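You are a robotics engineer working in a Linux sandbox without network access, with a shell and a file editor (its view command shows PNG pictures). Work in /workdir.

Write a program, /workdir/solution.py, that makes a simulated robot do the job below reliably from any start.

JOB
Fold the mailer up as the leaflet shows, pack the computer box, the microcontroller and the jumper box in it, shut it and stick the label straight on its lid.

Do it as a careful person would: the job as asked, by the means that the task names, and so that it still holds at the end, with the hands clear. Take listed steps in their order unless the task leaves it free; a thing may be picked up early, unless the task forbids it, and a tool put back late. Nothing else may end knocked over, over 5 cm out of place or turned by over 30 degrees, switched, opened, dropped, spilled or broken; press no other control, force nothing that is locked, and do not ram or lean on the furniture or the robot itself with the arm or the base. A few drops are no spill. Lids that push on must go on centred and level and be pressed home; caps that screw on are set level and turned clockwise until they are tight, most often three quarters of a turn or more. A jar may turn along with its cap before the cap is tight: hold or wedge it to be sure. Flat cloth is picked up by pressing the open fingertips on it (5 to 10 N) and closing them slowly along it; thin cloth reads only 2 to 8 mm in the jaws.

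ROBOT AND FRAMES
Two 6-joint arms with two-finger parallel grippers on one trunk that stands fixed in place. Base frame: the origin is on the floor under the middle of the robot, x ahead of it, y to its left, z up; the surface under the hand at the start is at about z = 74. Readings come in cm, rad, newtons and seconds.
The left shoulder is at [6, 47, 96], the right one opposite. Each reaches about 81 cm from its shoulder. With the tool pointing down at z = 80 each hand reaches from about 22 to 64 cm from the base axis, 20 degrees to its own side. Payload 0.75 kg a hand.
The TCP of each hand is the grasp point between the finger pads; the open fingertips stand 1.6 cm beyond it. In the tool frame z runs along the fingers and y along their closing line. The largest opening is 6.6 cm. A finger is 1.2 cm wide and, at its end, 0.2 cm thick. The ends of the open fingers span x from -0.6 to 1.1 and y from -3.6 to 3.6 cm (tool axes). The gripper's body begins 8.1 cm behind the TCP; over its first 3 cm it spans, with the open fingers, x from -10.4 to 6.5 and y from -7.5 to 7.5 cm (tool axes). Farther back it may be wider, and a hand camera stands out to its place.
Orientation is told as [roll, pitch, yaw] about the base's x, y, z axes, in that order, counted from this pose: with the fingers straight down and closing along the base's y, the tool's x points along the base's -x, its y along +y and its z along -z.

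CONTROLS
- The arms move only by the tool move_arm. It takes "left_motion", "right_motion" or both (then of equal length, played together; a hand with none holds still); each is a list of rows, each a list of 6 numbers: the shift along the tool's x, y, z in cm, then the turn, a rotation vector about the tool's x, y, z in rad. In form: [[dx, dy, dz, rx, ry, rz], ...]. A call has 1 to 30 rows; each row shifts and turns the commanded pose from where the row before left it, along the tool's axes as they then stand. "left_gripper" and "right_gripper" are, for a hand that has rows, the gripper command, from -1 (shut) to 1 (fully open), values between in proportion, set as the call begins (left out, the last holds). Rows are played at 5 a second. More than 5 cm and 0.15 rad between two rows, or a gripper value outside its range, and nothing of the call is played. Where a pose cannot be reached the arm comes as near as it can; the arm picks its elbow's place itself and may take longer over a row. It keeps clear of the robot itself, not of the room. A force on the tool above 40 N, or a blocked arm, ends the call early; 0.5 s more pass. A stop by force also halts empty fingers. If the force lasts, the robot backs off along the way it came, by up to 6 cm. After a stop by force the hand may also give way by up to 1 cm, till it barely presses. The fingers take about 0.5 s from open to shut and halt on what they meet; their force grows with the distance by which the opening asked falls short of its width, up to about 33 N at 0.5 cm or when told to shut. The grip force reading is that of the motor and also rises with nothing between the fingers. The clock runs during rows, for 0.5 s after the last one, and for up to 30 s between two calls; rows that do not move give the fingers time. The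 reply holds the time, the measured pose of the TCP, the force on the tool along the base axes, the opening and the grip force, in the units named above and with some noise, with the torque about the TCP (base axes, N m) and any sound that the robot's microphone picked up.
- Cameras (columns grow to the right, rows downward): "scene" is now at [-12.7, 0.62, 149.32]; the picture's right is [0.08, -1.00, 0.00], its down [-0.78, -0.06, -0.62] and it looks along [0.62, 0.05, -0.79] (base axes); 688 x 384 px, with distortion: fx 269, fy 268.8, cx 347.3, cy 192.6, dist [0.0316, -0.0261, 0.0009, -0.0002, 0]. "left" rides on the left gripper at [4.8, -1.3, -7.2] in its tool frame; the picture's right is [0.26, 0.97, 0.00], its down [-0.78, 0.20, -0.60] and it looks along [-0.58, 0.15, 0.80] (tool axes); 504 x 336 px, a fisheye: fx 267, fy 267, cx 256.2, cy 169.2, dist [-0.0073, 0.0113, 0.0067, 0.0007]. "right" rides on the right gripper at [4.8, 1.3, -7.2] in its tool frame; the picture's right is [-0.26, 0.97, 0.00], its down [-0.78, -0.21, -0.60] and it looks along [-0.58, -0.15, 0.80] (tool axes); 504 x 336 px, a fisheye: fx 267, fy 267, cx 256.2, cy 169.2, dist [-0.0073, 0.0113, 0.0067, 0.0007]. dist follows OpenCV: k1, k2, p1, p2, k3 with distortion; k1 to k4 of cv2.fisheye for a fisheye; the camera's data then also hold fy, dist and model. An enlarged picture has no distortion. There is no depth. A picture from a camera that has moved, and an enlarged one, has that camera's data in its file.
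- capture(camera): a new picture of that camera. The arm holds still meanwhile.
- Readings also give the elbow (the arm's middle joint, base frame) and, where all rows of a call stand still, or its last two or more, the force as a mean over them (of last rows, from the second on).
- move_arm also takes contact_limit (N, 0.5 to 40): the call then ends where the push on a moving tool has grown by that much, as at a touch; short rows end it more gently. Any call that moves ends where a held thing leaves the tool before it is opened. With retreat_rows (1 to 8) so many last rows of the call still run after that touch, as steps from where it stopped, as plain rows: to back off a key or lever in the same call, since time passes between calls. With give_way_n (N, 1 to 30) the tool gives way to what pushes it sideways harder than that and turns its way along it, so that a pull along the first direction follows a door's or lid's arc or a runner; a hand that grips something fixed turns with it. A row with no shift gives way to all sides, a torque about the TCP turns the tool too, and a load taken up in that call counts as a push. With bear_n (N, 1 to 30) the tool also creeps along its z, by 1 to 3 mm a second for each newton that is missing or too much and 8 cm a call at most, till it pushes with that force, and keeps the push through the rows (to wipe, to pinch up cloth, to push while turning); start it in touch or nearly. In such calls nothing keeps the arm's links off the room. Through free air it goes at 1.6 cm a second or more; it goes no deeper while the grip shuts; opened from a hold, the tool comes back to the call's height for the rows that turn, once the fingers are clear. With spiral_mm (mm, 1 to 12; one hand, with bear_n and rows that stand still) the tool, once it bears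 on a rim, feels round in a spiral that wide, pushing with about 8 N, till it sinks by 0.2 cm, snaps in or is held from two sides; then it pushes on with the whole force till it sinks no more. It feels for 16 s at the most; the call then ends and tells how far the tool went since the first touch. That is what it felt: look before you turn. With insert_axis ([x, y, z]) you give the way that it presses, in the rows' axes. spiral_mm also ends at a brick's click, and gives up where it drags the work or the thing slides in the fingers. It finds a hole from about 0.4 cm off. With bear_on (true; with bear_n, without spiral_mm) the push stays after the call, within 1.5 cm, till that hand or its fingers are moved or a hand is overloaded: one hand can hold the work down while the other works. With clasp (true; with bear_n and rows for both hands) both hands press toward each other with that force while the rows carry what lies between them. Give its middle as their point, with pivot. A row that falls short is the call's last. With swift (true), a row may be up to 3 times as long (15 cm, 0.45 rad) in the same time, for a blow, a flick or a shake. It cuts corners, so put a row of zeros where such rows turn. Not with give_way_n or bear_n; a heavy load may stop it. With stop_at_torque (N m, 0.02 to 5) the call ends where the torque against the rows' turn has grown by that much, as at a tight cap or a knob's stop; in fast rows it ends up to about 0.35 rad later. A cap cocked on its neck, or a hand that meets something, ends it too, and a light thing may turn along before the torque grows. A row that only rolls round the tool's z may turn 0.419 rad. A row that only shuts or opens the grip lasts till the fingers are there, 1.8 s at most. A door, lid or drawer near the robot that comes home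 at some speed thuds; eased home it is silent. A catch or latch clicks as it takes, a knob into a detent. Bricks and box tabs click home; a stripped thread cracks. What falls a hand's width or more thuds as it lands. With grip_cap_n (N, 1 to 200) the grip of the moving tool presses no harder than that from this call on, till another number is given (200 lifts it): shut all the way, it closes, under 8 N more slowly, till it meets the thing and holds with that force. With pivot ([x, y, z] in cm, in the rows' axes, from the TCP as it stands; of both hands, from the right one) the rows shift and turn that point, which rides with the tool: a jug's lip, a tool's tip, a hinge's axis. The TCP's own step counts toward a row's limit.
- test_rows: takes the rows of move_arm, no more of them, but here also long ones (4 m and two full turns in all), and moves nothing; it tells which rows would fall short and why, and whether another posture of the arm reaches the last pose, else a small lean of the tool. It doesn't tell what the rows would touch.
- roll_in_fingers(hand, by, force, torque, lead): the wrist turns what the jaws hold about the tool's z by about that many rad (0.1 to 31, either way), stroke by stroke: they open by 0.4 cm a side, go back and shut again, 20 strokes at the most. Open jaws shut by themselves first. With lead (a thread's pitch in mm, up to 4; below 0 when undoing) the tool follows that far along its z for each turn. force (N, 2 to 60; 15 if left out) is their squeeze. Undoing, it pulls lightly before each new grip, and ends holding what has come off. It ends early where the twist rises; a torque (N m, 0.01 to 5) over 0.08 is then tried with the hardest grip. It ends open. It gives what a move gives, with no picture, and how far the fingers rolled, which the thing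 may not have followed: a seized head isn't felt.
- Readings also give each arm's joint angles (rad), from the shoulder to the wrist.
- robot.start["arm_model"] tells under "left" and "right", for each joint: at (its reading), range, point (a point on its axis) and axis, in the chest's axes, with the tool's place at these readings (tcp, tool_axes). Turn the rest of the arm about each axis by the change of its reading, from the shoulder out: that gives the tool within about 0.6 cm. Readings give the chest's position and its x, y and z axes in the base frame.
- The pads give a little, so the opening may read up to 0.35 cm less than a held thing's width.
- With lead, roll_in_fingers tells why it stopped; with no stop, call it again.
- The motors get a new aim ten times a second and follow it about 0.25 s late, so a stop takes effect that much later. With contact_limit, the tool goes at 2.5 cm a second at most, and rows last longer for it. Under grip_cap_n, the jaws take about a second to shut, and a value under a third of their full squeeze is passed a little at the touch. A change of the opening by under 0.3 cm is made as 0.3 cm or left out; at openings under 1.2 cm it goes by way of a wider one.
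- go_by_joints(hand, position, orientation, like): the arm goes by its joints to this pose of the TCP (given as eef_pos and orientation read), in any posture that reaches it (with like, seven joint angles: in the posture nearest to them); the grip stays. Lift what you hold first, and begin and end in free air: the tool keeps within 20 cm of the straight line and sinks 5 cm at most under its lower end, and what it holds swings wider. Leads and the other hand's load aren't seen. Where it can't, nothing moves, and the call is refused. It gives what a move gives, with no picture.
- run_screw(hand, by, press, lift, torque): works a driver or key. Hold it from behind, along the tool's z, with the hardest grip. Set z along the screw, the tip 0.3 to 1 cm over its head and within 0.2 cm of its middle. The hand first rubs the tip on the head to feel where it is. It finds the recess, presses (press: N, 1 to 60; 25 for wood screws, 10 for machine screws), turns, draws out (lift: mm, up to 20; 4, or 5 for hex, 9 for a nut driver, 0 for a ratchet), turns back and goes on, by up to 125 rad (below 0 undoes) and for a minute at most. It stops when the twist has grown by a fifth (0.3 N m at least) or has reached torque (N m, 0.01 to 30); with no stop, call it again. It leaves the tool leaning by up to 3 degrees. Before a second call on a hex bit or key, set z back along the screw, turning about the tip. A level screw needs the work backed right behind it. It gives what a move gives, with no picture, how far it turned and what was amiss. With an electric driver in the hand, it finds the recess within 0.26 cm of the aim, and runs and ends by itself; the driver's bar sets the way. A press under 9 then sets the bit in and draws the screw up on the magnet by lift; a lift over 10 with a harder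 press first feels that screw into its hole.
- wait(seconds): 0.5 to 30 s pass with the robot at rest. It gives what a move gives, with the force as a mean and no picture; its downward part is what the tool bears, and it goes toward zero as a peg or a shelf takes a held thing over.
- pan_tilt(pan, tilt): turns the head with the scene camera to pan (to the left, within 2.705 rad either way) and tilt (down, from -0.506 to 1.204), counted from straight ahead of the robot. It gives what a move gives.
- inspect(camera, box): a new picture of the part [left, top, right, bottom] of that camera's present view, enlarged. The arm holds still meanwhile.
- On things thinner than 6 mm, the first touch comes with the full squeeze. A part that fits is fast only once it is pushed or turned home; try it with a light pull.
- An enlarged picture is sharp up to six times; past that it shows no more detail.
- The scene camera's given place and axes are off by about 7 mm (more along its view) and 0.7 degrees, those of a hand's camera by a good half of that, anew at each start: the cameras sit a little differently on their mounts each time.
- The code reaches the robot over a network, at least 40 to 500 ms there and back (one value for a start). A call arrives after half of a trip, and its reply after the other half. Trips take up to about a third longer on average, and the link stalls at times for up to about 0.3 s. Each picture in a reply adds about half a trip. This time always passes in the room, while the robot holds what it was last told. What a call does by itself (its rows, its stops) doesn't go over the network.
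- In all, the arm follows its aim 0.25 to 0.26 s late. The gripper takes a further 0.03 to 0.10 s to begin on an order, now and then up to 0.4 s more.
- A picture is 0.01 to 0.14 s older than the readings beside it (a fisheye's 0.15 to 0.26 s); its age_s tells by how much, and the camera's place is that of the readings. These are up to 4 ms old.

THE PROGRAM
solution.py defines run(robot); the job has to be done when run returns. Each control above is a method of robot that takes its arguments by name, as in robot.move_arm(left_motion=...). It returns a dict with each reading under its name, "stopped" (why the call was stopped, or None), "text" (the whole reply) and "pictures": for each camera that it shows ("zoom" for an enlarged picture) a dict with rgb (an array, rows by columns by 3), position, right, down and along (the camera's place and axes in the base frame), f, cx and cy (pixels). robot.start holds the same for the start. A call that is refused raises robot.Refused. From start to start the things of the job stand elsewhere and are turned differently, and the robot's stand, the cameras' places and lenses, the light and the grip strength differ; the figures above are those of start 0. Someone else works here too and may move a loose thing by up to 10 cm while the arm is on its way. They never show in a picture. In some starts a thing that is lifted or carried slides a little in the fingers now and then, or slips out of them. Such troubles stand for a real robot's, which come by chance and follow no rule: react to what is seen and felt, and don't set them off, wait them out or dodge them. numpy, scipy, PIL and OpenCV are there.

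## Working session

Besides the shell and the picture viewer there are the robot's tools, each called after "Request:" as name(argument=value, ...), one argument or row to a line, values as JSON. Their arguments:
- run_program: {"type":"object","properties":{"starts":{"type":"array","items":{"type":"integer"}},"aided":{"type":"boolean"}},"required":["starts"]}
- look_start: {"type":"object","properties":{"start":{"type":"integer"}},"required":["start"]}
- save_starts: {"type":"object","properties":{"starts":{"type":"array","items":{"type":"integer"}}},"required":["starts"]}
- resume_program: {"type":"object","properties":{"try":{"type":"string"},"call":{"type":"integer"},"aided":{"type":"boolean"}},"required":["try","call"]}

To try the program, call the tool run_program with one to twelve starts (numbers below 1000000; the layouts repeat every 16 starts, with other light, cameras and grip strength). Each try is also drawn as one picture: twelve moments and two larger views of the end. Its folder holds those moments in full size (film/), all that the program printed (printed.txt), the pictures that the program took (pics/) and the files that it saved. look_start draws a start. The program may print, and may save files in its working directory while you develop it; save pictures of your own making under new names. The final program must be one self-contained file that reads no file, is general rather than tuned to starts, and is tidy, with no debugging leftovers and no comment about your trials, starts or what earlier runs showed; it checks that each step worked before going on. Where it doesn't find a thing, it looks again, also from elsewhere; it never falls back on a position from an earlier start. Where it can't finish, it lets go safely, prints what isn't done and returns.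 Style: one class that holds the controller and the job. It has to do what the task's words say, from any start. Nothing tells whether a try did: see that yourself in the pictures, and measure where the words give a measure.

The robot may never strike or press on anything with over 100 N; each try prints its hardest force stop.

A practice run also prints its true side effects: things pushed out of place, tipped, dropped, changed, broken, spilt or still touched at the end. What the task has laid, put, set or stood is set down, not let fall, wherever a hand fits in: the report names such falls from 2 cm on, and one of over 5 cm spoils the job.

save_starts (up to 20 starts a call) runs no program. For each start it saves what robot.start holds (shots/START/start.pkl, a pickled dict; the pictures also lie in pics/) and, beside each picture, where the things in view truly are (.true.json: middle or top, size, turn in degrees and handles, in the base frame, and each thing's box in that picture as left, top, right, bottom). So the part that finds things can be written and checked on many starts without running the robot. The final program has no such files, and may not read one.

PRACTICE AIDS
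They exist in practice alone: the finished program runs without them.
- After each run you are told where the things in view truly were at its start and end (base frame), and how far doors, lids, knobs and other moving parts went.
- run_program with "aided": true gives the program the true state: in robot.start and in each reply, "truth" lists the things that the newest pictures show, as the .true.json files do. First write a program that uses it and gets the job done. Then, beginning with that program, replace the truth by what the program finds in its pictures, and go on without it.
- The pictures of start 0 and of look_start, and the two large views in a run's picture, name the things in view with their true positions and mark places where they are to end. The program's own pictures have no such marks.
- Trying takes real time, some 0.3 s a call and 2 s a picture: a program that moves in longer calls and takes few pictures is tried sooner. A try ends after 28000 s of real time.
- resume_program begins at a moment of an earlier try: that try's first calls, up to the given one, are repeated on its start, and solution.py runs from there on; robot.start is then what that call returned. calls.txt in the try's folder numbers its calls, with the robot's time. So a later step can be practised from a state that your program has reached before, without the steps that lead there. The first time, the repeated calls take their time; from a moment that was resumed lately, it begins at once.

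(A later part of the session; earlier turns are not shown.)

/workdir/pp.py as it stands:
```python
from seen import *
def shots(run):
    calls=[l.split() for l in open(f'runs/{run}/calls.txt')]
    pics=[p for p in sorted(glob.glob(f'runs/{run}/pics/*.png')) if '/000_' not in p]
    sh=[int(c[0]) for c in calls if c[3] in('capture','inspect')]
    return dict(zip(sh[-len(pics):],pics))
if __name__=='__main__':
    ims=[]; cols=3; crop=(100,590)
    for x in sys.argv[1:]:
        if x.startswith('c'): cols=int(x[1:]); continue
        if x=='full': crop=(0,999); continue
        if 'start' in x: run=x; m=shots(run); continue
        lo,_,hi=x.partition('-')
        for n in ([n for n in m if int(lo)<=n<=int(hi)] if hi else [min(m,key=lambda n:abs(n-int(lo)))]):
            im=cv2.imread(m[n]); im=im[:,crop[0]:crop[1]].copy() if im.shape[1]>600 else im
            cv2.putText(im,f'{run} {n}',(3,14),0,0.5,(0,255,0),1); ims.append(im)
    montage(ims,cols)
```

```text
truly, at the start (base frame, cm): mailer middle [34.6, 10.3, 74.1], turned -112.0 degrees; computer box middle [51.8, 25.7, 74.8], turned -92.0 degrees; mailer inside top [34.9, 10.1, 74.3], turned -112.0 degrees; microcontroller middle [38.6, -13.5, 74.8], turned 17.0 degrees; jumper box middle [60.6, 31.6, 74.8], turned -67.0 degrees; label middle [48.6, -16.9, 81.6], turned -90.0 degrees; mailer left wall top middle [40.4, 24.6, 74.1], turned to 0.0 degrees (shut 90.0, open 0.0); mailer left outer wall middle [39.1, 21.4, 74.1], turned to -0.0 degrees (shut 90.0, open 0.0); mailer left inner wall middle [41.7, 27.8, 74.1], turned to 0.0 degrees (shut 90.0, open 0.0); mailer left front ear middle [30.7, 23.7, 74.1], turned to -0.0 degrees (shut 90.0, open 0.0); mailer right back ear middle [38.4, -3.2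, 74.1], turned to 0.0 degrees (shut 90.0, open 0.0); mailer right wall top middle [28.7, -4.1, 74.1], turned to 0.0 degrees (shut 90.0, open 0.0); mailer right outer wall middle [30.0, -0.9, 74.1], turned to -0.0 degrees (shut 90.0, open 0.0); mailer right inner wall middle [27.4, -7.3, 74.1], turned to 0.0 degrees (shut 90.0, open 0.0); mailer left back ear middle [46.7, 17.2, 74.1], turned to 0.0 degrees (shut 90.0, open 0.0); mailer right lid wing middle [46.9, -5.6, 74.1], turned to 0.0 degrees (shut 90.0, open 0.0)
truly, at the end (base frame, cm): mailer middle [35.2, 10.4, 74.1], turned -95.0 degrees; computer box middle [51.8, 25.7, 74.8], turned -92.0 degrees; mailer inside top [35.6, 10.4, 74.3], turned -95.0 degrees; microcontroller middle [40.5, -19.6, 74.8], turned 16.0 degrees; jumper box middle [60.6, 31.6, 74.8], turned -67.0 degrees; label middle [48.6, -16.9, 81.6], turned -90.0 degrees; mailer left lid wing middle [41.8, 19.9, 86.0], turned to 4.8 degrees (shut 90.0, open 0.0); white frame sheet middle [38.5, 42.0, 75.4], turned -92.0 degrees; mailer left wall top middle [35.9, 18.9, 80.4], turned to 90.9 degrees (shut 90.0, open 0.0); red thumb nut middle [42.5, -37.8, 79.3], turned -90.0 degrees; mailer left front ear middle [32.8, 19.2, 77.1], turned to 89.5 degrees (shut 90.0, open 0.0); mailer left outer wall middle [36.0, 19.3, 77.3], turned to 89.6 degrees (shut 90.0, open 0.0); mailer left inner wall middle [35.9, 18.5, 77.3], turned to 88.4 degrees (shut 90.0, open 0.0); sheet rest middle [44.0, 42.0, 74.6], turned -90.0 degrees; mailer left back ear middle [39.1, 18.7, 77.2], turned to 89.5 degrees (shut 90.0, open 0.0); brown spacer sheet middle [49.5, 42.0, 75.4], turned -91.0 degrees
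truly, parts that move: mailer left wall top turns from 90 (shut) to 0 (open) degrees: 0 at the start, -0.2 to 100.4 on the way, 90.9 at the end; mailer left outer wall turns from 90 (shut) to 0 (open) degrees: -0 at the start, -0 to 90.5 on the way, 89.6 at the end; mailer left inner wall turns from 90 (shut) to 0 (open) degrees: 0 at the start, 0 to 110.6 on the way, 88.4 at the end; mailer left front ear turns from 90 (shut) to 0 (open) degrees: -0 at the start, -27.3 to 157.1 on the way, 89.5 at the end; mailer right back ear turns from 90 (shut) to 0 (open) degrees: 0 at the start, -19 to 152.2 on the way, 89.5 at the end; mailer right wall top turns from 90 (shut) to 0 (open) degrees: 0 at the start, -0.8 to 99.9 on the way, 93.3 at the end; mailer right outer wall turns from 90 (shut) to 0 (open) degrees: -0 at the start, -0.2 to 90.4 on the way, 89.6 at the end; mailer right inner wall turns from 90 (shut) to 0 (open) degrees: 0 at the start, -0.2 to 103.6 on the way, 86 at the end

start 78: the program ran to its end; ended at 691 s after 345 calls; force stops 0; side effects: none; picture: runs/095_start78/film.png
truly, at the start (base frame, cm): mailer middle [29.9, 13.1, 74.1], turned -86.0 degrees; computer box middle [43.2, 32.3, 74.8], turned -84.0 degrees; mailer inside top [30.3, 13.1, 74.3], turned -86.0 degrees; microcontroller middle [25.3, -14.7, 74.8], turned 156.0 degrees; jumper box middle [59.2, 36.2, 74.8], turned 134.0 degrees; label middle [41.2, -11.2, 81.6], turned -90.0 degrees; mailer right wall top middle [30.9, -2.4, 74.1], turned to 0.0 degrees (shut 90.0, open 0.0); mailer right inner wall middle [31.1, -5.8, 74.1], turned to 0.0 degrees (shut 90.0, open 0.0); brown spacer sheet middle [44.5, 47.0, 75.4], turned -91.0 degrees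; mailer right outer wall middle [30.7, 1.1, 74.1], turned to -0.0 degrees (shut 90.0, open 0.0); sheet rest middle [39.0, 47.0, 74.6], turned -90.0 degrees; white frame sheet middle [33.5, 47.0, 75.4], turned -92.0 degrees; mailer right front ear middle [22.0, 1.5, 74.1], turned to -0.0 degrees (shut 90.0, open 0.0); mailer right back ear middle [39.3, 2.7, 74.1], turned to 0.0 degrees (shut 90.0, open 0.0); label feeder middle [47.3, -11.2, 77.7], turned -90.0 degrees; mailer front wall middle [21.1, 12.5, 74.1], turned to 0.0 degrees (shut 90.0, open 0.0)
truly, at the end (base frame, cm): mailer middle [33.8, 13.3, 74.1], turned -92.0 degrees; computer box middle [49.8, 33.2, 74.8], turned -5.0 degrees; mailer inside top [34.2, 13.3, 74.3], turned -92.0 degrees; microcontroller middle [25.3, -14.7, 74.8], turned 156.0 degrees; jumper box middle [59.0, 37.3, 74.8], turned 134.0 degrees; label middle [41.2, -11.2, 81.6], turned -90.0 degrees; mailer left lid wing middle [39.5, 23.0, 86.0], turned to 12.5 degrees (shut 90.0, open 0.0); red thumb nut middle [37.5, -32.8, 79.3], turned -90.0 degrees; mailer left wall top middle [34.2, 21.8, 80.4], turned to 92.4 degrees (shut 90.0, open 0.0); white frame sheet middle [33.5, 47.0, 75.4], turned -92.0 degrees; mailer left outer wall middle [34.2, 22.1, 77.3], turned to 89.6 degrees (shut 90.0, open 0.0); mailer left front ear middle [31.1, 21.9, 77.1], turned to 89.5 degrees (shut 90.0, open 0.0); mailer left inner wall middle [34.2, 21.4, 77.3], turned to 87.0 degrees (shut 90.0, open 0.0); battery case lid middle [37.5, -39.0, 79.7], turned -90.0 degrees; mailer left back ear middle [37.4, 21.7, 77.2], turned to 89.5 degrees (shut 90.0, open 0.0); sheet rest middle [39.0, 47.0, 74.6], turned -90.0 degrees
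truly, parts that move: mailer right wall top turns from 90 (shut) to 0 (open) degrees: 0 at the start, -0.1 to 99 on the way, 93.3 at the end; mailer right inner wall turns from 90 (shut) to 0 (open) degrees: 0 at the start, 0 to 101 on the way, 86.1 at the end; mailer right outer wall turns from 90 (shut) to 0 (open) degrees: -0 at the start, -0.5 to 90.8 on the way, 89.6 at the end; mailer right front ear turns from 90 (shut) to 0 (open) degrees: -0 at the start, -23.5 to 172 on the way, 89.9 at the end; mailer right back ear turns from 90 (shut) to 0 (open) degrees: 0 at the start, -19.4 to 161.2 on the way, 89.8 at the end; mailer front wall turns from 90 (shut) to 0 (open) degrees: 0 at the start, 0 to 146.5 on the way, 90.4 at the end; mailer left wall top turns from 90 (shut) to 0 (open) degrees: 0 at the start, -0.3 to 100.3 on the way, 92.4 at the end; mailer left inner wall turns from 90 (shut) to 0 (open) degrees: 0 at the start, -0.1 to 110.6 on the way, 87 at the end

start 7: the program ran to its end; ended at 839 s after 365 calls; force stops 1, the hardest at 40 N; side effects: none; picture: runs/095_start7/film.png
truly, at the start (base frame, cm): mailer middle [30.6, 3.9, 74.1], turned -78.0 degrees; computer box middle [43.0, 26.5, 74.8], turned -76.0 degrees; mailer inside top [31.0, 4.0, 74.3], turned -78.0 degrees; microcontroller middle [32.8, -21.9, 74.8], turned 1.0 degrees; jumper box middle [54.9, 25.5, 74.8], turned -138.0 degrees; label middle [39.8, -16.7, 81.6], turned -95.0 degrees; label feeder middle [45.9, -17.2, 77.7], turned -95.0 degrees; mailer right wall top middle [33.9, -11.3, 74.1], turned to 0.0 degrees (shut 90.0, open 0.0); mailer right inner wall middle [34.6, -14.6, 74.1], turned to 0.0 degrees (shut 90.0, open 0.0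); mailer right outer wall middle [33.2, -7.8, 74.1], turned to -0.0 degrees (shut 90.0, open 0.0); mailer left outer wall middle [28.1, 15.6, 74.1], turned to -0.0 degrees (shut 90.0, open 0.0); mailer left back ear middle [36.8, 16.5, 74.1], turned to 0.0 degrees (shut 90.0, open 0.0); mailer left wall top middle [27.4, 19.0, 74.1], turned to 0.0 degrees (shut 90.0, open 0.0); mailer right front ear middle [24.5, -8.7, 74.1], turned to -0.0 degrees (shut 90.0, open 0.0); mailer left inner wall middle [26.7, 22.4, 74.1], turned to 0.0 degrees (shut 90.0, open 0.0); mailer right back ear middle [41.4, -5.1, 74.1], turned to 0.0 degrees (shut 90.0, open 0.0)
truly, at the end (base frame, cm): mailer middle [34.1, 10.8, 74.1], turned -95.0 degrees; computer box middle [51.1, 28.7, 74.8], turned -74.0 degrees; mailer inside top [34.5, 10.8, 74.3], turned -95.0 degrees; microcontroller middle [32.8, -21.9, 74.8], turned 1.0 degrees; jumper box middle [58.4, 22.5, 74.8], turned -139.0 degrees; label middle [39.8, -16.7, 81.6], turned -95.0 degrees; mailer left lid wing middle [40.4, 20.3, 86.0], turned to 8.4 degrees (shut 90.0, open 0.0); white frame sheet middle [33.5, 42.0, 75.4], turned -92.0 degrees; red thumb nut middle [37.5, -37.8, 79.3], turned -90.0 degrees; mailer left wall top middle [34.9, 19.3, 80.4], turned to 92.9 degrees (shut 90.0, open 0.0); sheet rest middle [39.0, 42.0, 74.6], turned -90.0 degrees; label feeder middle [45.9, -17.2, 77.7], turned -95.0 degrees; mailer left outer wall middle [34.9, 19.7, 77.3], turned to 89.6 degrees (shut 90.0, open 0.0); mailer left front ear middle [31.7, 19.6, 77.2], turned to 89.5 degrees (shut 90.0, open 0.0); brown spacer sheet middle [44.5, 42.0, 75.4], turned -91.0 degrees; mailer left inner wall middle [34.8, 18.9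, 77.3], turned to 86.5 degrees (shut 90.0, open 0.0)
truly, parts that move: mailer right wall top turns from 90 (shut) to 0 (open) degrees: 0 at the start, -0.3 to 98.8 on the way, 86.1 at the end; mailer right inner wall turns from 90 (shut) to 0 (open) degrees: 0 at the start, 0 to 104.6 on the way, 93.2 at the end; mailer right outer wall turns from 90 (shut) to 0 (open) degrees: -0 at the start, -1.7 to 90.6 on the way, 89.6 at the end; mailer left outer wall turns from 90 (shut) to 0 (open) degrees: -0 at the start, -0 to 90.5 on the way, 89.6 at the end; mailer left back ear turns from 90 (shut) to 0 (open) degrees: 0 at the start, -27.2 to 145.7 on the way, 89.5 at the end; mailer left wall top turns from 90 (shut) to 0 (open) degrees: 0 at the start, -0.2 to 99.7 on the way, 92.9 at the end; mailer right front ear turns from 90 (shut) to 0 (open) degrees: -0 at the start, -22.3 to 160.1 on the way, 89.5 at the end; mailer left inner wall turns from 90 (shut) to 0 (open) degrees: 0 at the start, 0 to 102 on the way, 86.5 at the end

start 6: the program ran to its end; ended at 796 s after 374 calls; force stops 0; side effects: none; picture: runs/095_start6/film.png
truly, at the start (base frame, cm): mailer middle [35.8, 6.2, 74.1], turned -102.0 degrees; computer box middle [48.6, 22.7, 74.8], turned -92.0 degrees; mailer inside top [36.2, 6.1, 74.3], turned -102.0 degrees; microcontroller middle [36.8, -19.7, 74.8], turned 127.0 degrees; jumper box middle [58.8, 24.8, 74.8], turned -96.0 degrees; label middle [48.1, -22.2, 81.6], turned -84.0 degrees; mailer right outer wall middle [33.3, -5.5, 74.1], turned to -0.0 degrees (shut 90.0, open 0.0); mailer right wall top middle [32.5, -8.9, 74.1], turned to 0.0 degrees (shut 90.0, open 0.0); mailer right inner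 wall middle [31.8, -12.3, 74.1], turned to 0.0 degrees (shut 90.0, open 0.0); mailer left inner wall middle [39.8, 24.7, 74.1], turned to 0.0 degrees (shut 90.0, open 0.0); mailer left wall top middle [39.1, 21.3, 74.1], turned to 0.0 degrees (shut 90.0, open 0.0); mailer left outer wall middle [38.3, 17.9, 74.1], turned to -0.0 degrees (shut 90.0, open 0.0); mailer right back ear middle [41.9, -6.4, 74.1], turned to 0.0 degrees (shut 90.0, open 0.0); mailer right front ear middle [25.0, -2.7, 74.1], turned to -0.0 degrees (shut 90.0, open 0.0); mailer left front ear middle [29.7, 18.8, 74.1], turned to -0.0 degrees (shut 90.0, open 0.0); white frame sheet middle [38.5, 37.0, 75.4], turned -92.0 degrees
truly, at the end (base frame, cm): mailer middle [33.9, 6.8, 74.1], turned -96.0 degrees; computer box middle [53.0, 22.7, 74.8], turned -91.0 degrees; mailer inside top [34.3, 6.7, 74.3], turned -96.0 degrees; microcontroller middle [37.0, -25.6, 74.8], turned 174.0 degrees; jumper box middle [60.9, 25.0, 74.8], turned -96.0 degrees; label middle [48.1, -22.2, 81.6], turned -84.0 degrees; white frame sheet middle [38.5, 37.0, 75.4], turned -92.0 degrees; mailer left lid wing middle [40.6, 16.2, 86.0], turned to 3.7 degrees (shut 90.0, open 0.0); mailer left wall top middle [34.7, 15.3, 80.5], turned to 82.2 degrees (shut 90.0, open 0.0); sheet rest middle [44.0, 37.0, 74.6], turned -90.0 degrees; brass thumb nut middle [33.5, 49.2, 75.4], turned 90.0 degrees; mailer left front ear middle [31.5, 15.6, 77.2], turned to 89.5 degrees (shut 90.0, open 0.0); red thumb nut middle [42.5, -42.8, 79.3], turned -90.0 degrees; mailer left outer wall middle [34.7, 15.6, 77.3], turned to 89.6 degrees (shut 90.0, open 0.0); mailer left inner wall middle [34.7, 14.9, 77.4], turned to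 97.1 degrees (shut 90.0, open 0.0); mailer left back ear middle [37.9, 14.9, 77.2], turned to 89.5 degrees (shut 90.0, open 0.0)
truly, parts that move: mailer right outer wall turns from 90 (shut) to 0 (open) degrees: -0 at the start, -0.2 to 90.6 on the way, 89.6 at the end; mailer right wall top turns from 90 (shut) to 0 (open) degrees: 0 at the start, -0.5 to 100 on the way, 93.9 at the end; mailer right inner wall turns from 90 (shut) to 0 (open) degrees: 0 at the start, -0.1 to 101.6 on the way, 85.5 at the end; mailer left inner wall turns from 90 (shut) to 0 (open) degrees: 0 at the start, 0 to 105.1 on the way, 97.1 at the end; mailer left wall top turns from 90 (shut) to 0 (open) degrees: 0 at the start, -0.1 to 98.9 on the way, 82.2 at the end; mailer left outer wall turns from 90 (shut) to 0 (open) degrees: -0 at the start, -0 to 90.6 on the way, 89.6 at the end; mailer right back ear turns from 90 (shut) to 0 (open) degrees: 0 at the start, -19.3 to 146.3 on the way, 89.5 at the end; mailer right front ear turns from 90 (shut) to 0 (open) degrees: -0 at the start, -23.9 to 164.3 on the way, 89.5 at the end

start 104: the program ran to its end; ended at 996 s after 476 calls; force stops 1, the hardest at 42 N; side effects: none; picture: runs/095_start104/film.png
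truly, at the start (base frame, cm): mailer middle [32.7, -8.4, 74.1], turned -82.0 degrees; computer box middle [47.9, 13.7, 74.8], turned -77.0 degrees; mailer inside top [33.1, -8.3, 74.3], turned -82.0 degrees; microcontroller middle [25.2, -29.3, 74.8], turned 91.0 degrees; jumper box middle [61.5, 22.4, 74.8], turned -94.0 degrees; label middle [41.1, -27.3, 81.6], turned -85.0 degrees; mailer right outer wall middle [34.4, -20.3, 74.1], turned to -0.0 degrees (shut 90.0, open 0.0); mailer right front ear middle [25.6, -20.5, 74.1], turned to -0.0 degrees (shut 90.0, open 0.0); mailer left wall top middle [30.5, 6.9, 74.1], turned to 0.0 degrees (shut 90.0, open 0.0); mailer left inner wall middle [30.1, 10.3, 74.1], turned to 0.0 degrees (shut 90.0, open 0.0); mailer right wall top middle [34.9, -23.7, 74.1], turned to 0.0 degrees (shut 90.0, open 0.0); mailer left outer wall middle [31.0, 3.5, 74.1], turned to -0.0 degrees (shut 90.0, open 0.0); mailer front wall middle [24.0, -9.6, 74.1], turned to 0.0 degrees (shut 90.0, open 0.0); mailer right inner wall middle [35.3, -27.1, 74.1], turned to 0.0 degrees (shut 90.0, open 0.0); mailer left front ear middle [22.6, 1.3, 74.1], turned to -0.0 degrees (shut 90.0, open 0.0); mailer right back ear middle [42.8, -18.1, 74.1], turned to 0.0 degrees (shut 90.0, open 0.0)
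truly, at the end (base frame, cm): mailer middle [33.8, 2.1, 74.1], turned -99.0 degrees; computer box middle [52.0, 16.8, 74.8], turned -76.0 degrees; mailer inside top [34.2, 2.0, 74.3], turned -99.0 degrees; microcontroller middle [26.2, -31.2, 74.8], turned -90.0 degrees; jumper box middle [61.5, 22.4, 74.8], turned -94.0 degrees; label middle [41.1, -27.3, 81.6], turned -85.0 degrees; white frame sheet middle [33.5, 32.0, 75.4], turned -92.0 degrees; sheet rest middle [39.0, 32.0, 74.6], turned -90.0 degrees; brown spacer sheet middle [44.5, 32.0, 75.4], turned -91.0 degrees; label feeder middle [47.1, -26.8, 77.7], turned -85.0 degrees; brass thumb nut middle [28.5, 44.2, 75.4], turned 90.0 degrees; mailer right lid wing middle [38.1, -8.7, 86.0], turned to -1.2 degrees (shut 90.0, open 0.0); mailer left lid wing middle [40.8, 11.1, 86.0], turned to 5.5 degrees (shut 90.0, open 0.0); red thumb nut middle [37.5, -47.8, 79.3], turned -90.0 degrees; mailer left wall top middle [35.1, 10.5, 80.4], turned to 91.7 degrees (shut 90.0, open 0.0); brass thumb nut middle [28.5, 48.4, 75.4], turned 90.0 degrees
truly, parts that move: mailer right outer wall turns from 90 (shut) to 0 (open) degrees: -0 at the start, -0.6 to 90.4 on the way, 89.6 at the end; mailer right front ear turns from 90 (shut) to 0 (open) degrees: -0 at the start, -21.8 to 154.3 on the way, 89.5 at the end; mailer left wall top turns from 90 (shut) to 0 (open) degrees: 0 at the start, -0.2 to 99.8 on the way, 91.7 at the end; mailer left inner wall turns from 90 (shut) to 0 (open) degrees: 0 at the start, 0 to 110.1 on the way, 87.7 at the end; mailer right wall top turns from 90 (shut) to 0 (open) degrees: 0 at the start, -0.5 to 100.2 on the way, 85.7 at the end; mailer left outer wall turns from 90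 (shut) to 0 (open) degrees: -0 at the start, -0.1 to 91.7 on the way, 89.6 at the end; mailer front wall turns from 90 (shut) to 0 (open) degrees: 0 at the start, 0 to 110.7 on the way, 89.4 at the end; mailer right inner wall turns from 90 (shut) to 0 (open) degrees: 0 at the start, -0.5 to 110 on the way, 93.6 at the end

start 107: the program ran to its end; ended at 766 s after 374 calls; force stops 1, the hardest at 40 N; side effects: none; picture: runs/095_start107/film.png
truly, at the start (base frame, cm): mailer middle [28.1, 12.4, 74.1], turned -105.0 degrees; computer box middle [45.1, 26.2, 74.8], turned -83.0 degrees; mailer inside top [28.5, 12.3, 74.3], turned -105.0 degrees; microcontroller middle [34.7, -13.8, 74.8], turned -20.0 degrees; jumper box middle [56.6, 28.3, 74.8], turned -104.0 degrees; label middle [43.3, -18.3, 81.6], turned -84.0 degrees; mailer left back ear middle [39.3, 20.8, 74.1], turned to 0.0 degrees (shut 90.0, open 0.0); mailer right wall top middle [24.2, -2.5, 74.1], turned to 0.0 degrees (shut 90.0, open 0.0); mailer left outer wall middle [31.2, 24.0, 74.1], turned to -0.0 degrees (shut 90.0, open 0.0); mailer right inner wall middle [23.3, -5.9, 74.1], turned to 0.0 degrees (shut 90.0, open 0.0); mailer right outer wall middle [25.1, 0.8, 74.1], turned to -0.0 degrees (shut 90.0, open 0.0); mailer right back ear middle [33.7, -0.4, 74.1], turned to 0.0 degrees (shut 90.0, open 0.0); mailer left wall top middle [32.1, 27.4, 74.1], turned to 0.0 degrees (shut 90.0, open 0.0); mailer left inner wall middle [33.0, 30.7, 74.1], turned to 0.0 degrees (shut 90.0, open 0.0); mailer back wall middle [36.7, 10.2, 74.1], turned to -0.0 degrees (shut 90.0, open 0.0); mailer left lid wing middle [47.6, 17.6, 74.1], turned to 0.0 degrees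 (shut 90.0, open 0.0)
truly, at the end (base frame, cm): mailer middle [34.3, 8.3, 74.1], turned -96.0 degrees; computer box middle [51.1, 27.2, 74.8], turned -82.0 degrees; mailer inside top [34.7, 8.3, 74.3], turned -96.0 degrees; microcontroller middle [34.7, -20.9, 74.8], turned -19.0 degrees; jumper box middle [59.0, 28.3, 74.8], turned 84.0 degrees; label middle [43.3, -18.3, 81.6], turned -84.0 degrees; red thumb nut middle [37.5, -37.8, 79.3], turned -90.0 degrees; white frame sheet middle [33.5, 42.0, 75.4], turned -92.0 degrees; mailer left lid wing middle [40.6, 17.7, 86.0], turned to 9.8 degrees (shut 90.0, open 0.0); sheet rest middle [39.0, 42.0, 74.6], turned -90.0 degrees; mailer left wall top middle [35.1, 16.8, 80.5], turned to 90.3 degrees (shut 90.0, open 0.0); scorched cell middle [47.0, -30.1, 75.9], turned -90.0 degrees; brown spacer sheet middle [44.5, 42.0, 75.4], turned -91.0 degrees; mailer left front ear middle [32.0, 17.1, 77.2], turned to 89.5 degrees (shut 90.0, open 0.0); mailer left outer wall middle [35.2, 17.1, 77.3], turned to 89.6 degrees (shut 90.0, open 0.0); battery case lid middle [37.5, -44.0, 79.7], turned -90.0 degrees
truly, parts that move: mailer left back ear turns from 90 (shut) to 0 (open) degrees: 0 at the start, -26.5 to 143.7 on the way, 89.5 at the end; mailer right wall top turns from 90 (shut) to 0 (open) degrees: 0 at the start, -0.3 to 99.3 on the way, 93.1 at the end; mailer left outer wall turns from 90 (shut) to 0 (open) degrees: -0 at the start, -0 to 90.7 on the way, 89.6 at the end; mailer right inner wall turns from 90 (shut) to 0 (open) degrees: 0 at the start, -0.1 to 102.6 on the way, 86.2 at the end; mailer right outer wall turns from 90 (shut) to 0 (open) degrees: -0 at the start, -0 to 90.8 on the way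, 89.6 at the end; mailer right back ear turns from 90 (shut) to 0 (open) degrees: 0 at the start, -19.2 to 155 on the way, 89.5 at the end; mailer left wall top turns from 90 (shut) to 0 (open) degrees: 0 at the start, -0.1 to 99.4 on the way, 90.3 at the end; mailer left inner wall turns from 90 (shut) to 0 (open) degrees: 0 at the start, 0 to 100.2 on the way, 89 at the end
```

```bash
cd /workdir; n=$(ls -dt runs/* | head -1 | cut -c6-8); for f in runs/${n}_*/log.txt; do echo "## $f"; grep -E "rock|roll_side|setback|Not done|Traceback" $f | cut -c1-170; done
```

```text
## runs/095_start102/log.txt
   rock left 2.32 -> 0.85 F [-3.  6.  7.] tip [-1.   8.3  2. ] q5 -0.55
   NOTE 271 set_grip:375<roll_side:1321 ['heard: click, click']
  [250-276] roll_side 1 -> 1.00       M [33.3, 3.1] -6.0  {'Louter': 90, 'Lwall top': 81, 'Lfront ear': 90, 'Linner': 98, 'Lback ear': 90}
   NOTE 359 glide:371<roll_side:1319 ['stopped in row 3 (right hand): the held thing left the tool; the commanded pose is now the measured one'] (array([ 1. ,  2. , -0.3]
   rock right 2.32 -> 1.36 F [ -4. -10.  -1.] tip [-0.7 -8.6  2.4] q5 -0.87
   NOTE 364 roll_side:1325<lock_side:1780 ['heard: click, click']
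   rock right 1.36 -> 0.87 F [ -4. -10.   0.] tip [-0.6 -8.7  2.4] q5 -0.86
   NOTE 366 roll_side:1328<lock_side:1780 ['right hand out of reach, approached as far as the arm can: row 4 (row 4: the arm would meet the other arm; sho'] (array([ 1. ,
   NOTE 368 roll_side:1335<lock_side:1780 ['right hand out of reach, approached as far as the arm can: row 1 (row 1: the arm would meet the other arm; sho'] (array([ 0.4,
  [345-368] roll_side -1 -> 1.00       M [33.6, 5.2] -4.0  {'Rwall top': 81, 'Rinner': 99, 'Router': 90, 'Rfront ear': 90}
Not done: the label does not show straight on the lid.
## runs/095_start104/log.txt
setback: the fingers missed an ear
      setback M [34.1, -0.8] -6.0  {'Lback ear': 5}
   NOTE 333 roll_side:1327<lock_side:1780 ['heard: click, click']
  [317-336] roll_side 1 -> 1.00       M [34.4, -1.7] -9.0  {'Lwall top': 81, 'Linner': 99, 'Louter': 90, 'Lfront ear': 90, 'Lback ear': 90}
setback: a side panel did not come up
      setback M [33.2, 1.8] -8.0  {}
   NOTE 455 roll_side:1327<lock_side:1780 ['stopped in row 6 (right hand): the force on the tool passed its limit at 42 N (the readings are from after the'] (array([-1.9,
   NOTE 459 set_grip:375<roll_side:1321 ['heard: click, click']
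  [439-464] roll_side -1 -> 1.00       M [33.5, 2.0] -7.0  {'Router': 90, 'Rwall top': 81, 'Rinner': 98}
Not done: the label does not show straight on the lid.
## runs/095_start106/log.txt
   rock left 2.34 -> 0.86 F [-4.  4.  9.] tip [-0.9  8.3  1.9] q5 -0.44
   NOTE 233 roll_side:1327<lock_side:1780 ['heard: click, click']
  [216-236] roll_side 1 -> 1.00       M [33.8, 8.5] -7.0  {'Louter': 90, 'Lfront ear': 90, 'Lwall top': 82, 'Linner': 98, 'Lback ear': 90}
   rock right 2.29 -> 1.4 F [-3. -9.  5.] tip [-1.2 -8.2  2.2] q5 -0.97
   NOTE 322 roll_side:1325<lock_side:1780 ['heard: click, click']
   rock right 1.4 -> 0.86 F [ -5. -13.   7.] tip [-1.1 -8.4  2.1] q5 -0.98
  [305-326] roll_side -1 -> 1.00       M [34.1, 10.5] -3.0  {'Router': 90, 'Rwall top': 81, 'Rinner': 98, 'Rfront ear': 90}
Not done: the label does not show straight on the lid.
## runs/095_start107/log.txt
   NOTE 274 roll_side:1325<lock_side:1780 ['heard: click, click']
   rock left 1.95 -> 0.83 F [-5.  8. 10.] tip [-1.1  8.3  2. ] q5 -0.45
   NOTE 275 roll_side:1327<lock_side:1780 ['stopped in row 7 (left hand): the force on the tool passed its limit at 40 N (the readings are from after the '] (array([-1. ,
  [258-278] roll_side 1 -> 1.00       M [33.8, 8.0] -7.0  {'Lback ear': 90, 'Louter': 90, 'Lwall top': 80, 'Linner': 99, 'Lfront ear': 90}
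   rock right 2.14 -> 0.83 F [ -4. -11.   8.] tip [-1.2 -8.5  2.2] q5 -0.94
   NOTE 360 roll_side:1327<lock_side:1780 ['heard: click, click']
  [343-363] roll_side -1 -> 1.00       M [34.2, 8.3] -5.0  {'Rwall top': 80, 'Rinner': 100, 'Router': 90, 'front': 90, 'Rfront ear': 90}
Not done: the label does not show straight on the lid.
## runs/095_start4/log.txt
   rock left 2.31 -> 0.86 F [-5.  4.  8.] tip [-0.8  8.4  1.9] q5 -0.47
   NOTE 294 roll_side:1327<lock_side:1780 ['heard: click, click']
  [276-297] roll_side 1 -> 1.00       M [33.8, 7.3] -5.0  {'Linner': 98, 'Lwall top': 81, 'Louter': 90, 'Lback ear': 90, 'Lfront ear': 90}
   rock right 2.34 -> 1.14 F [-4. -9.  8.] tip [-1.  -8.4  2.1] q5 -0.98
   NOTE 391 set_grip:375<roll_side:1321 ['heard: click, click']
  [370-396] roll_side -1 -> 1.00       M [33.6, 10.7] -3.0  {'Rwall top': 81, 'Rinner': 98, 'Router': 90, 'Rfront ear': 90, 'front': 90}
Not done: the label does not show straight on the lid.
## runs/095_start6/log.txt
   rock left 2.2 -> 0.85 F [-3.  2.  5.] tip [-0.9  8.3  2.1] q5 -0.56
   NOTE 271 roll_side:1327<lock_side:1780 ['heard: click, click']
  [254-274] roll_side 1 -> 1.00       M [32.9, 2.7] -5.0  {'Linner': 98, 'Lwall top': 81, 'Louter': 90, 'Lfront ear': 90, 'Lback ear': 90}
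   rock right 2.27 -> 0.85 F [ -6. -11.   8.] tip [-1.3 -8.5  1.9] q5 -0.88
   NOTE 361 roll_side:1327<lock_side:1780 ['heard: click, click']
  [344-364] roll_side -1 -> 1.00       M [33.8, 6.5] -5.0  {'Router': 90, 'Rwall top': 80, 'Rinner': 99, 'Rfront ear': 90}
Not done: the label does not show straight on the lid.
## runs/095_start62/log.txt
   NOTE 277 set_grip:375<roll_side:1321 ['heard: click, click']
  [257-282] roll_side 1 -> 1.00       M [33.3, 12.0] -3.0  {'Linner': 99, 'Lwall top': 80, 'Lback ear': 90, 'Louter': 90, 'Lfront ear': 90}
   rock right 2.16 -> 0.86 F [ -6. -14.   9.] tip [-1.3 -8.1  2.4] q5 -1.03
   NOTE 361 roll_side:1327<lock_side:1780 ['heard: click, click']
  [344-364] roll_side -1 -> 1.00       M [33.8, 13.0] 1.0  {'Rinner': 100, 'Rwall top': 80, 'Router': 90, 'Rfront ear': 90}
Not done: the label does not show straight on the lid.
## runs/095_start65/log.txt
   NOTE 248 glide:371<roll_side:1319 ['stopped in row 3 (left hand): the held thing left the tool; the commanded pose is now the measured one'] (array([ 0.6, -2. ,  0. ])
   rock left 2.23 -> 1.27 F [-3.  8.  2.] tip [-0.7  8.2  2.6] q5 -0.75
   rock left 1.27 -> 0.87 F [-5. 12.  4.] tip [-0.7  8.5  2.5] q5 -0.76
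   NOTE 254 roll_side:1327<lock_side:1780 ['heard: click, click']
  [234-257] roll_side 1 -> 1.00       M [34.8, -5.5] -6.0  {'Lfront ear': 90, 'Louter': 90, 'Lwall top': 80, 'Linner': 100}
   rock right 2.29 -> 0.84 F [ -8. -12.  11.] tip [-1.  -8.6  2. ] q5 -0.69
   rock right 1.27 -> 0.96 F [-3. -8.  0.] tip [-0.4 -8.3  4.3] q5 -0.7
   NOTE 354 roll_side:1327<lock_side:1780 ['heard: click, click']
  [330-357] roll_side -1 -> 1.00       M [35.4, -0.6] -3.0  {'Rwall top': 80, 'Rinner': 99}
Not done: the label does not show straight on the lid.
## runs/095_start7/log.txt
   rock left 1.75 -> 0.84 F [-2.  4.  3.] tip [-0.9  8.4  1.7] q5 -0.46
   NOTE 254 roll_side:1327<lock_side:1780 ['heard: click, click']
  [236-257] roll_side 1 -> 1.00       M [33.8, 7.8] -6.0  {'Louter': 90, 'Lback ear': 90, 'Lwall top': 80, 'Linner': 99, 'Lfront ear': 90}
   rock right 2.28 -> 0.84 F [ -5. -14.   8.] tip [-1.2 -8.4  2.2] q5 -1.03
   NOTE 346 set_grip:375<roll_side:1332 ['heard: click, click']
   NOTE 350 roll_side:1327<lock_side:1780 ['stopped in row 7 (right hand): the force on the tool passed its limit at 40 N (the readings are from after the'] (array([-0.1,
  [327-353] roll_side -1 -> 1.00       M [34.1, 10.9] -5.0  {'Rwall top': 80, 'Rinner': 99, 'Router': 90}
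Not done: the label does not show straight on the lid.
## runs/095_start77/log.txt
setback: the fingers missed an ear
      setback M [35.3, 7.0] 9.0  {'Lfront ear': 4, 'Rback ear': -8, 'Rlid wing': -7, 'back': 77}
   NOTE 293 set_grip:375<roll_side:1321 ['heard: click, click']
  [273-298] roll_side 1 -> 1.00       M [34.0, 8.3] -5.0  {'Lwall top': 82, 'Louter': 90, 'Linner': 97, 'Lfront ear': 90, 'Lback ear': 90}
   rock right 2.16 -> 0.84 F [ -6. -14.   8.] tip [-1.  -8.5  2.3] q5 -1.0
   NOTE 384 roll_side:1327<lock_side:1780 ['heard: click, click']
  [367-387] roll_side -1 -> 1.00       M [35.1, 10.5] -5.0  {'Rwall top': 80, 'Router': 90, 'Rinner': 99, 'Rfront ear': 90}
Not done: the label does not show straight on the lid.
## runs/095_start78/log.txt
   NOTE 241 roll_side:1327<lock_side:1780 ['heard: click, click']
  [224-244] roll_side 1 -> 1.00       M [34.7, 12.4] -4.0  {'Lwall top': 81, 'Linner': 98, 'Louter': 90, 'Lback ear': 90, 'Lfront ear': 90}
   rock right 2.1 -> 0.84 F [ -5. -11.   8.] tip [-1.3 -8.3  2.4] q5 -1.07
   NOTE 332 roll_side:1327<lock_side:1780 ['heard: click, click']
  [315-335] roll_side -1 -> 1.00       M [33.9, 13.3] -2.0  {'Rwall top': 80, 'Rinner': 99, 'Router': 90, 'Rfront ear': 90, 'front': 90}
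Not done: the label does not show straight on the lid.
## runs/095_start8/log.txt
   rock left 2.25 -> 0.85 F [-5.  7.  9.] tip [-1.3  8.3  2.1] q5 -0.61
   NOTE 251 roll_side:1327<lock_side:1780 ['heard: click, click']
  [234-254] roll_side 1 -> 1.00       M [34.0, -1.3] -8.0  {'Lwall top': 80, 'Louter': 90, 'Lback ear': 90, 'Linner': 99, 'Lfront ear': 90}
   rock right 2.3 -> 0.84 F [-4. -9.  9.] tip [-1.1 -8.4  2.1] q5 -0.76
   NOTE 354 roll_side:1327<lock_side:1780 ['heard: click, click']
  [325-357] roll_side -1 -> 1.00       M [33.9, 0.6] -5.0  {'Rinner': 99, 'Rwall top': 80, 'Rfront ear': 90, 'Router': 90}
Not done: the label does not show straight on the lid.
```

```bash
cd /workdir && sed -n '/mark .* lock_side (-1/,$p' runs/095_start102/log.txt | cut -c1-420; sed -n '355,390p' runs/095_start102/calls.txt | tr '\n' ';'; echo; ls runs/095_start102/*.pkl; python3 pp.py c3 095_start102 345-387
```

```text
== mark 340 lock_side (-1,) cpu=25 t=653.7
  [341] locate [34.3  5.5 -5.5] err [1.  0.2 0.5] share 0.86 
   NOTE 359 glide:371<roll_side:1319 ['stopped in row 3 (right hand): the held thing left the tool; the commanded pose is now the measured one'] (array([ 1. ,  2. , -0.3]), array([ 1.2 ,  0.74,  1.49,  2.58, -0.84, -1.48]), array([31.94, -2.08, 77.6 ]))
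   rock right 2.32 -> 1.36 F [ -4. -10.  -1.] tip [-0.7 -8.6  2.4] q5 -0.87
   NOTE 364 roll_side:1325<lock_side:1780 ['heard: click, click']
   rock right 1.36 -> 0.87 F [ -4. -10.   0.] tip [-0.6 -8.7  2.4] q5 -0.86
   NOTE 366 roll_side:1328<lock_side:1780 ['right hand out of reach, approached as far as the arm can: row 4 (row 4: the arm would meet the other arm; sho'] (array([ 1. , -0.3, -4.6]), array([ 1.19,  0.74,  1.49,  2.57, -0.87, -1.49]), array([32.38, -3.11, 77.74]))
   NOTE 368 roll_side:1335<lock_side:1780 ['right hand out of reach, approached as far as the arm can: row 1 (row 1: the arm would meet the other arm; sho'] (array([ 0.4,  0.4, -2.8]), array([ 1.19,  0.74,  1.49,  2.58, -0.86, -1.49]), array([32.38, -2.83, 77.89]))
  [345-368] roll_side -1 -> 1.00       M [33.6, 5.2] -4.0  {'Rwall top': 81, 'Rinner': 99, 'Router': 90, 'Rfront ear': 90}
   NOTE 370 seat_side:1345<lock_side:1782 ['right hand out of reach, approached as far as the arm can: row 1 (row 1: the arm would meet the other arm; sho'] (array([1.2, 2.1, 0.1]), array([ 1.19,  0.73,  1.49,  2.58, -0.87, -1.5 ]), array([32.41, -2.99, 77.9 ]))
   NOTE 371 seat_side:1346<lock_side:1782 ['right hand out of reach, approached as far as the arm can: row 1 (row 1: the arm would meet the other arm; sho'] (array([1.9, 0.4, 0.6]), array([ 1.19,  0.73,  1.49,  2.58, -0.87, -1.5 ]), array([32.41, -2.99, 77.9 ]))
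   NOTE 372 seat_side:1347<lock_side:1782 ['right hand out of reach, approached as far as the arm can: row 1 (row 1: the arm would meet the other arm; sho'] (array([0.3, 1. , 0.4]), array([ 1.19,  0.73,  1.49,  2.58, -0.86, -1.5 ]), array([32.41, -2.95, 77.9 ]))
  [369-372] seat_side -1 
   NOTE 373 travel:541<park:561 ['stopped in row 5 (right hand): the force on the tool passed its limit at 45 N (the readings are from after the'] (array([-0.5, -3.1, -3.3]), array([ 1.2 ,  0.45,  1.77,  2.61, -0.86, -1.55]), array([29.39, -7.96, 84.15]))
   NOTE 375 travel:541<park:561 ['stopped in row 4 (right hand): the force on the tool passed its limit at 41 N (the readings are from after the'] (array([-0.8, -3.4, -4.4]), array([ 1.2 ,  0.29,  1.88,  2.67, -0.92, -1.66]), array([ 27.64, -11.34,  87.64]))
   NOTE 377 travel:541<park:561 ['stopped in row 8 (right hand): the held thing left the tool; the commanded pose is now the measured one'] (array([ 0.1, -0.4,  0.7]), array([ 1.06,  0.14,  1.85,  2.18, -0.68, -1.28]), array([ 38.79,  -9.34, 100.01]))
  [384] locate [31.6 -4.   3.4] err [1.  0.3 0.4] share 0.89 outR:88/90 topR:90/80 innR:90/99
  [385] locate [31.6 -4.   3.2] err [1.  0.3 0.2] share 0.88 outR:88/90 topR:90/80 innR:90/99
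  [386] locate [31.7 -4.   3.2] err [1.1 0.3 0.2] share 0.91 outR:88/90 topR:90/80 innR:90/99
  [387] label scene [31.8 -6.1 93.2] share 0.00 err [-16.3  16.1  -2.8]
Not done: the label does not show straight on the lid.
== mark 387 end t=731.4
355 683.8 s move_arm;356 685.8 s move_arm;357 686.9 s move_arm;358 688.6 s move_arm;359 690.2 s move_arm;360 691.0 s move_arm;361 693.2 s move_arm;362 694.4 s move_arm;363 696.7 s move_arm;364 699.1 s move_arm;365 701.1 s move_arm;366 702.5 s move_arm;367 703.7 s move_arm;368 704.5 s move_arm;369 704.6 s inspect;370 705.9 s move_arm;371 706.7 s move_arm;372 707.5 s move_arm;373 710.8 s move_arm;374 712.6 s go_by_joints;375 714.7 s move_arm;376 716.0 s go_by_joints;377 718.9 s move_arm;378 723.3 s move_arm;379 724.3 s move_arm;380 725.7 s move_arm;381 727.2 s move_arm;382 730.4 s move_arm;383 731.4 s move_arm;384 731.5 s inspect;385 731.8 s inspect;386 732.1 s inspect;387 732.4 s inspect;
runs/095_start102/seen.pkl
runs/095_start102/state_0.pkl
runs/095_start102/state_149.pkl
runs/095_start102/state_178.pkl
runs/095_start102/state_213.pkl
runs/095_start102/state_233.pkl
runs/095_start102/state_285.pkl
runs/095_start102/state_320.pkl
runs/095_start102/state_34.pkl
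runs/095_start102/state_340.pkl
runs/095_start102/state_387.pkl
runs/095_start102/state_49.pkl
runs/095_start102/state_64.pkl
runs/095_start102/state_79.pkl
```

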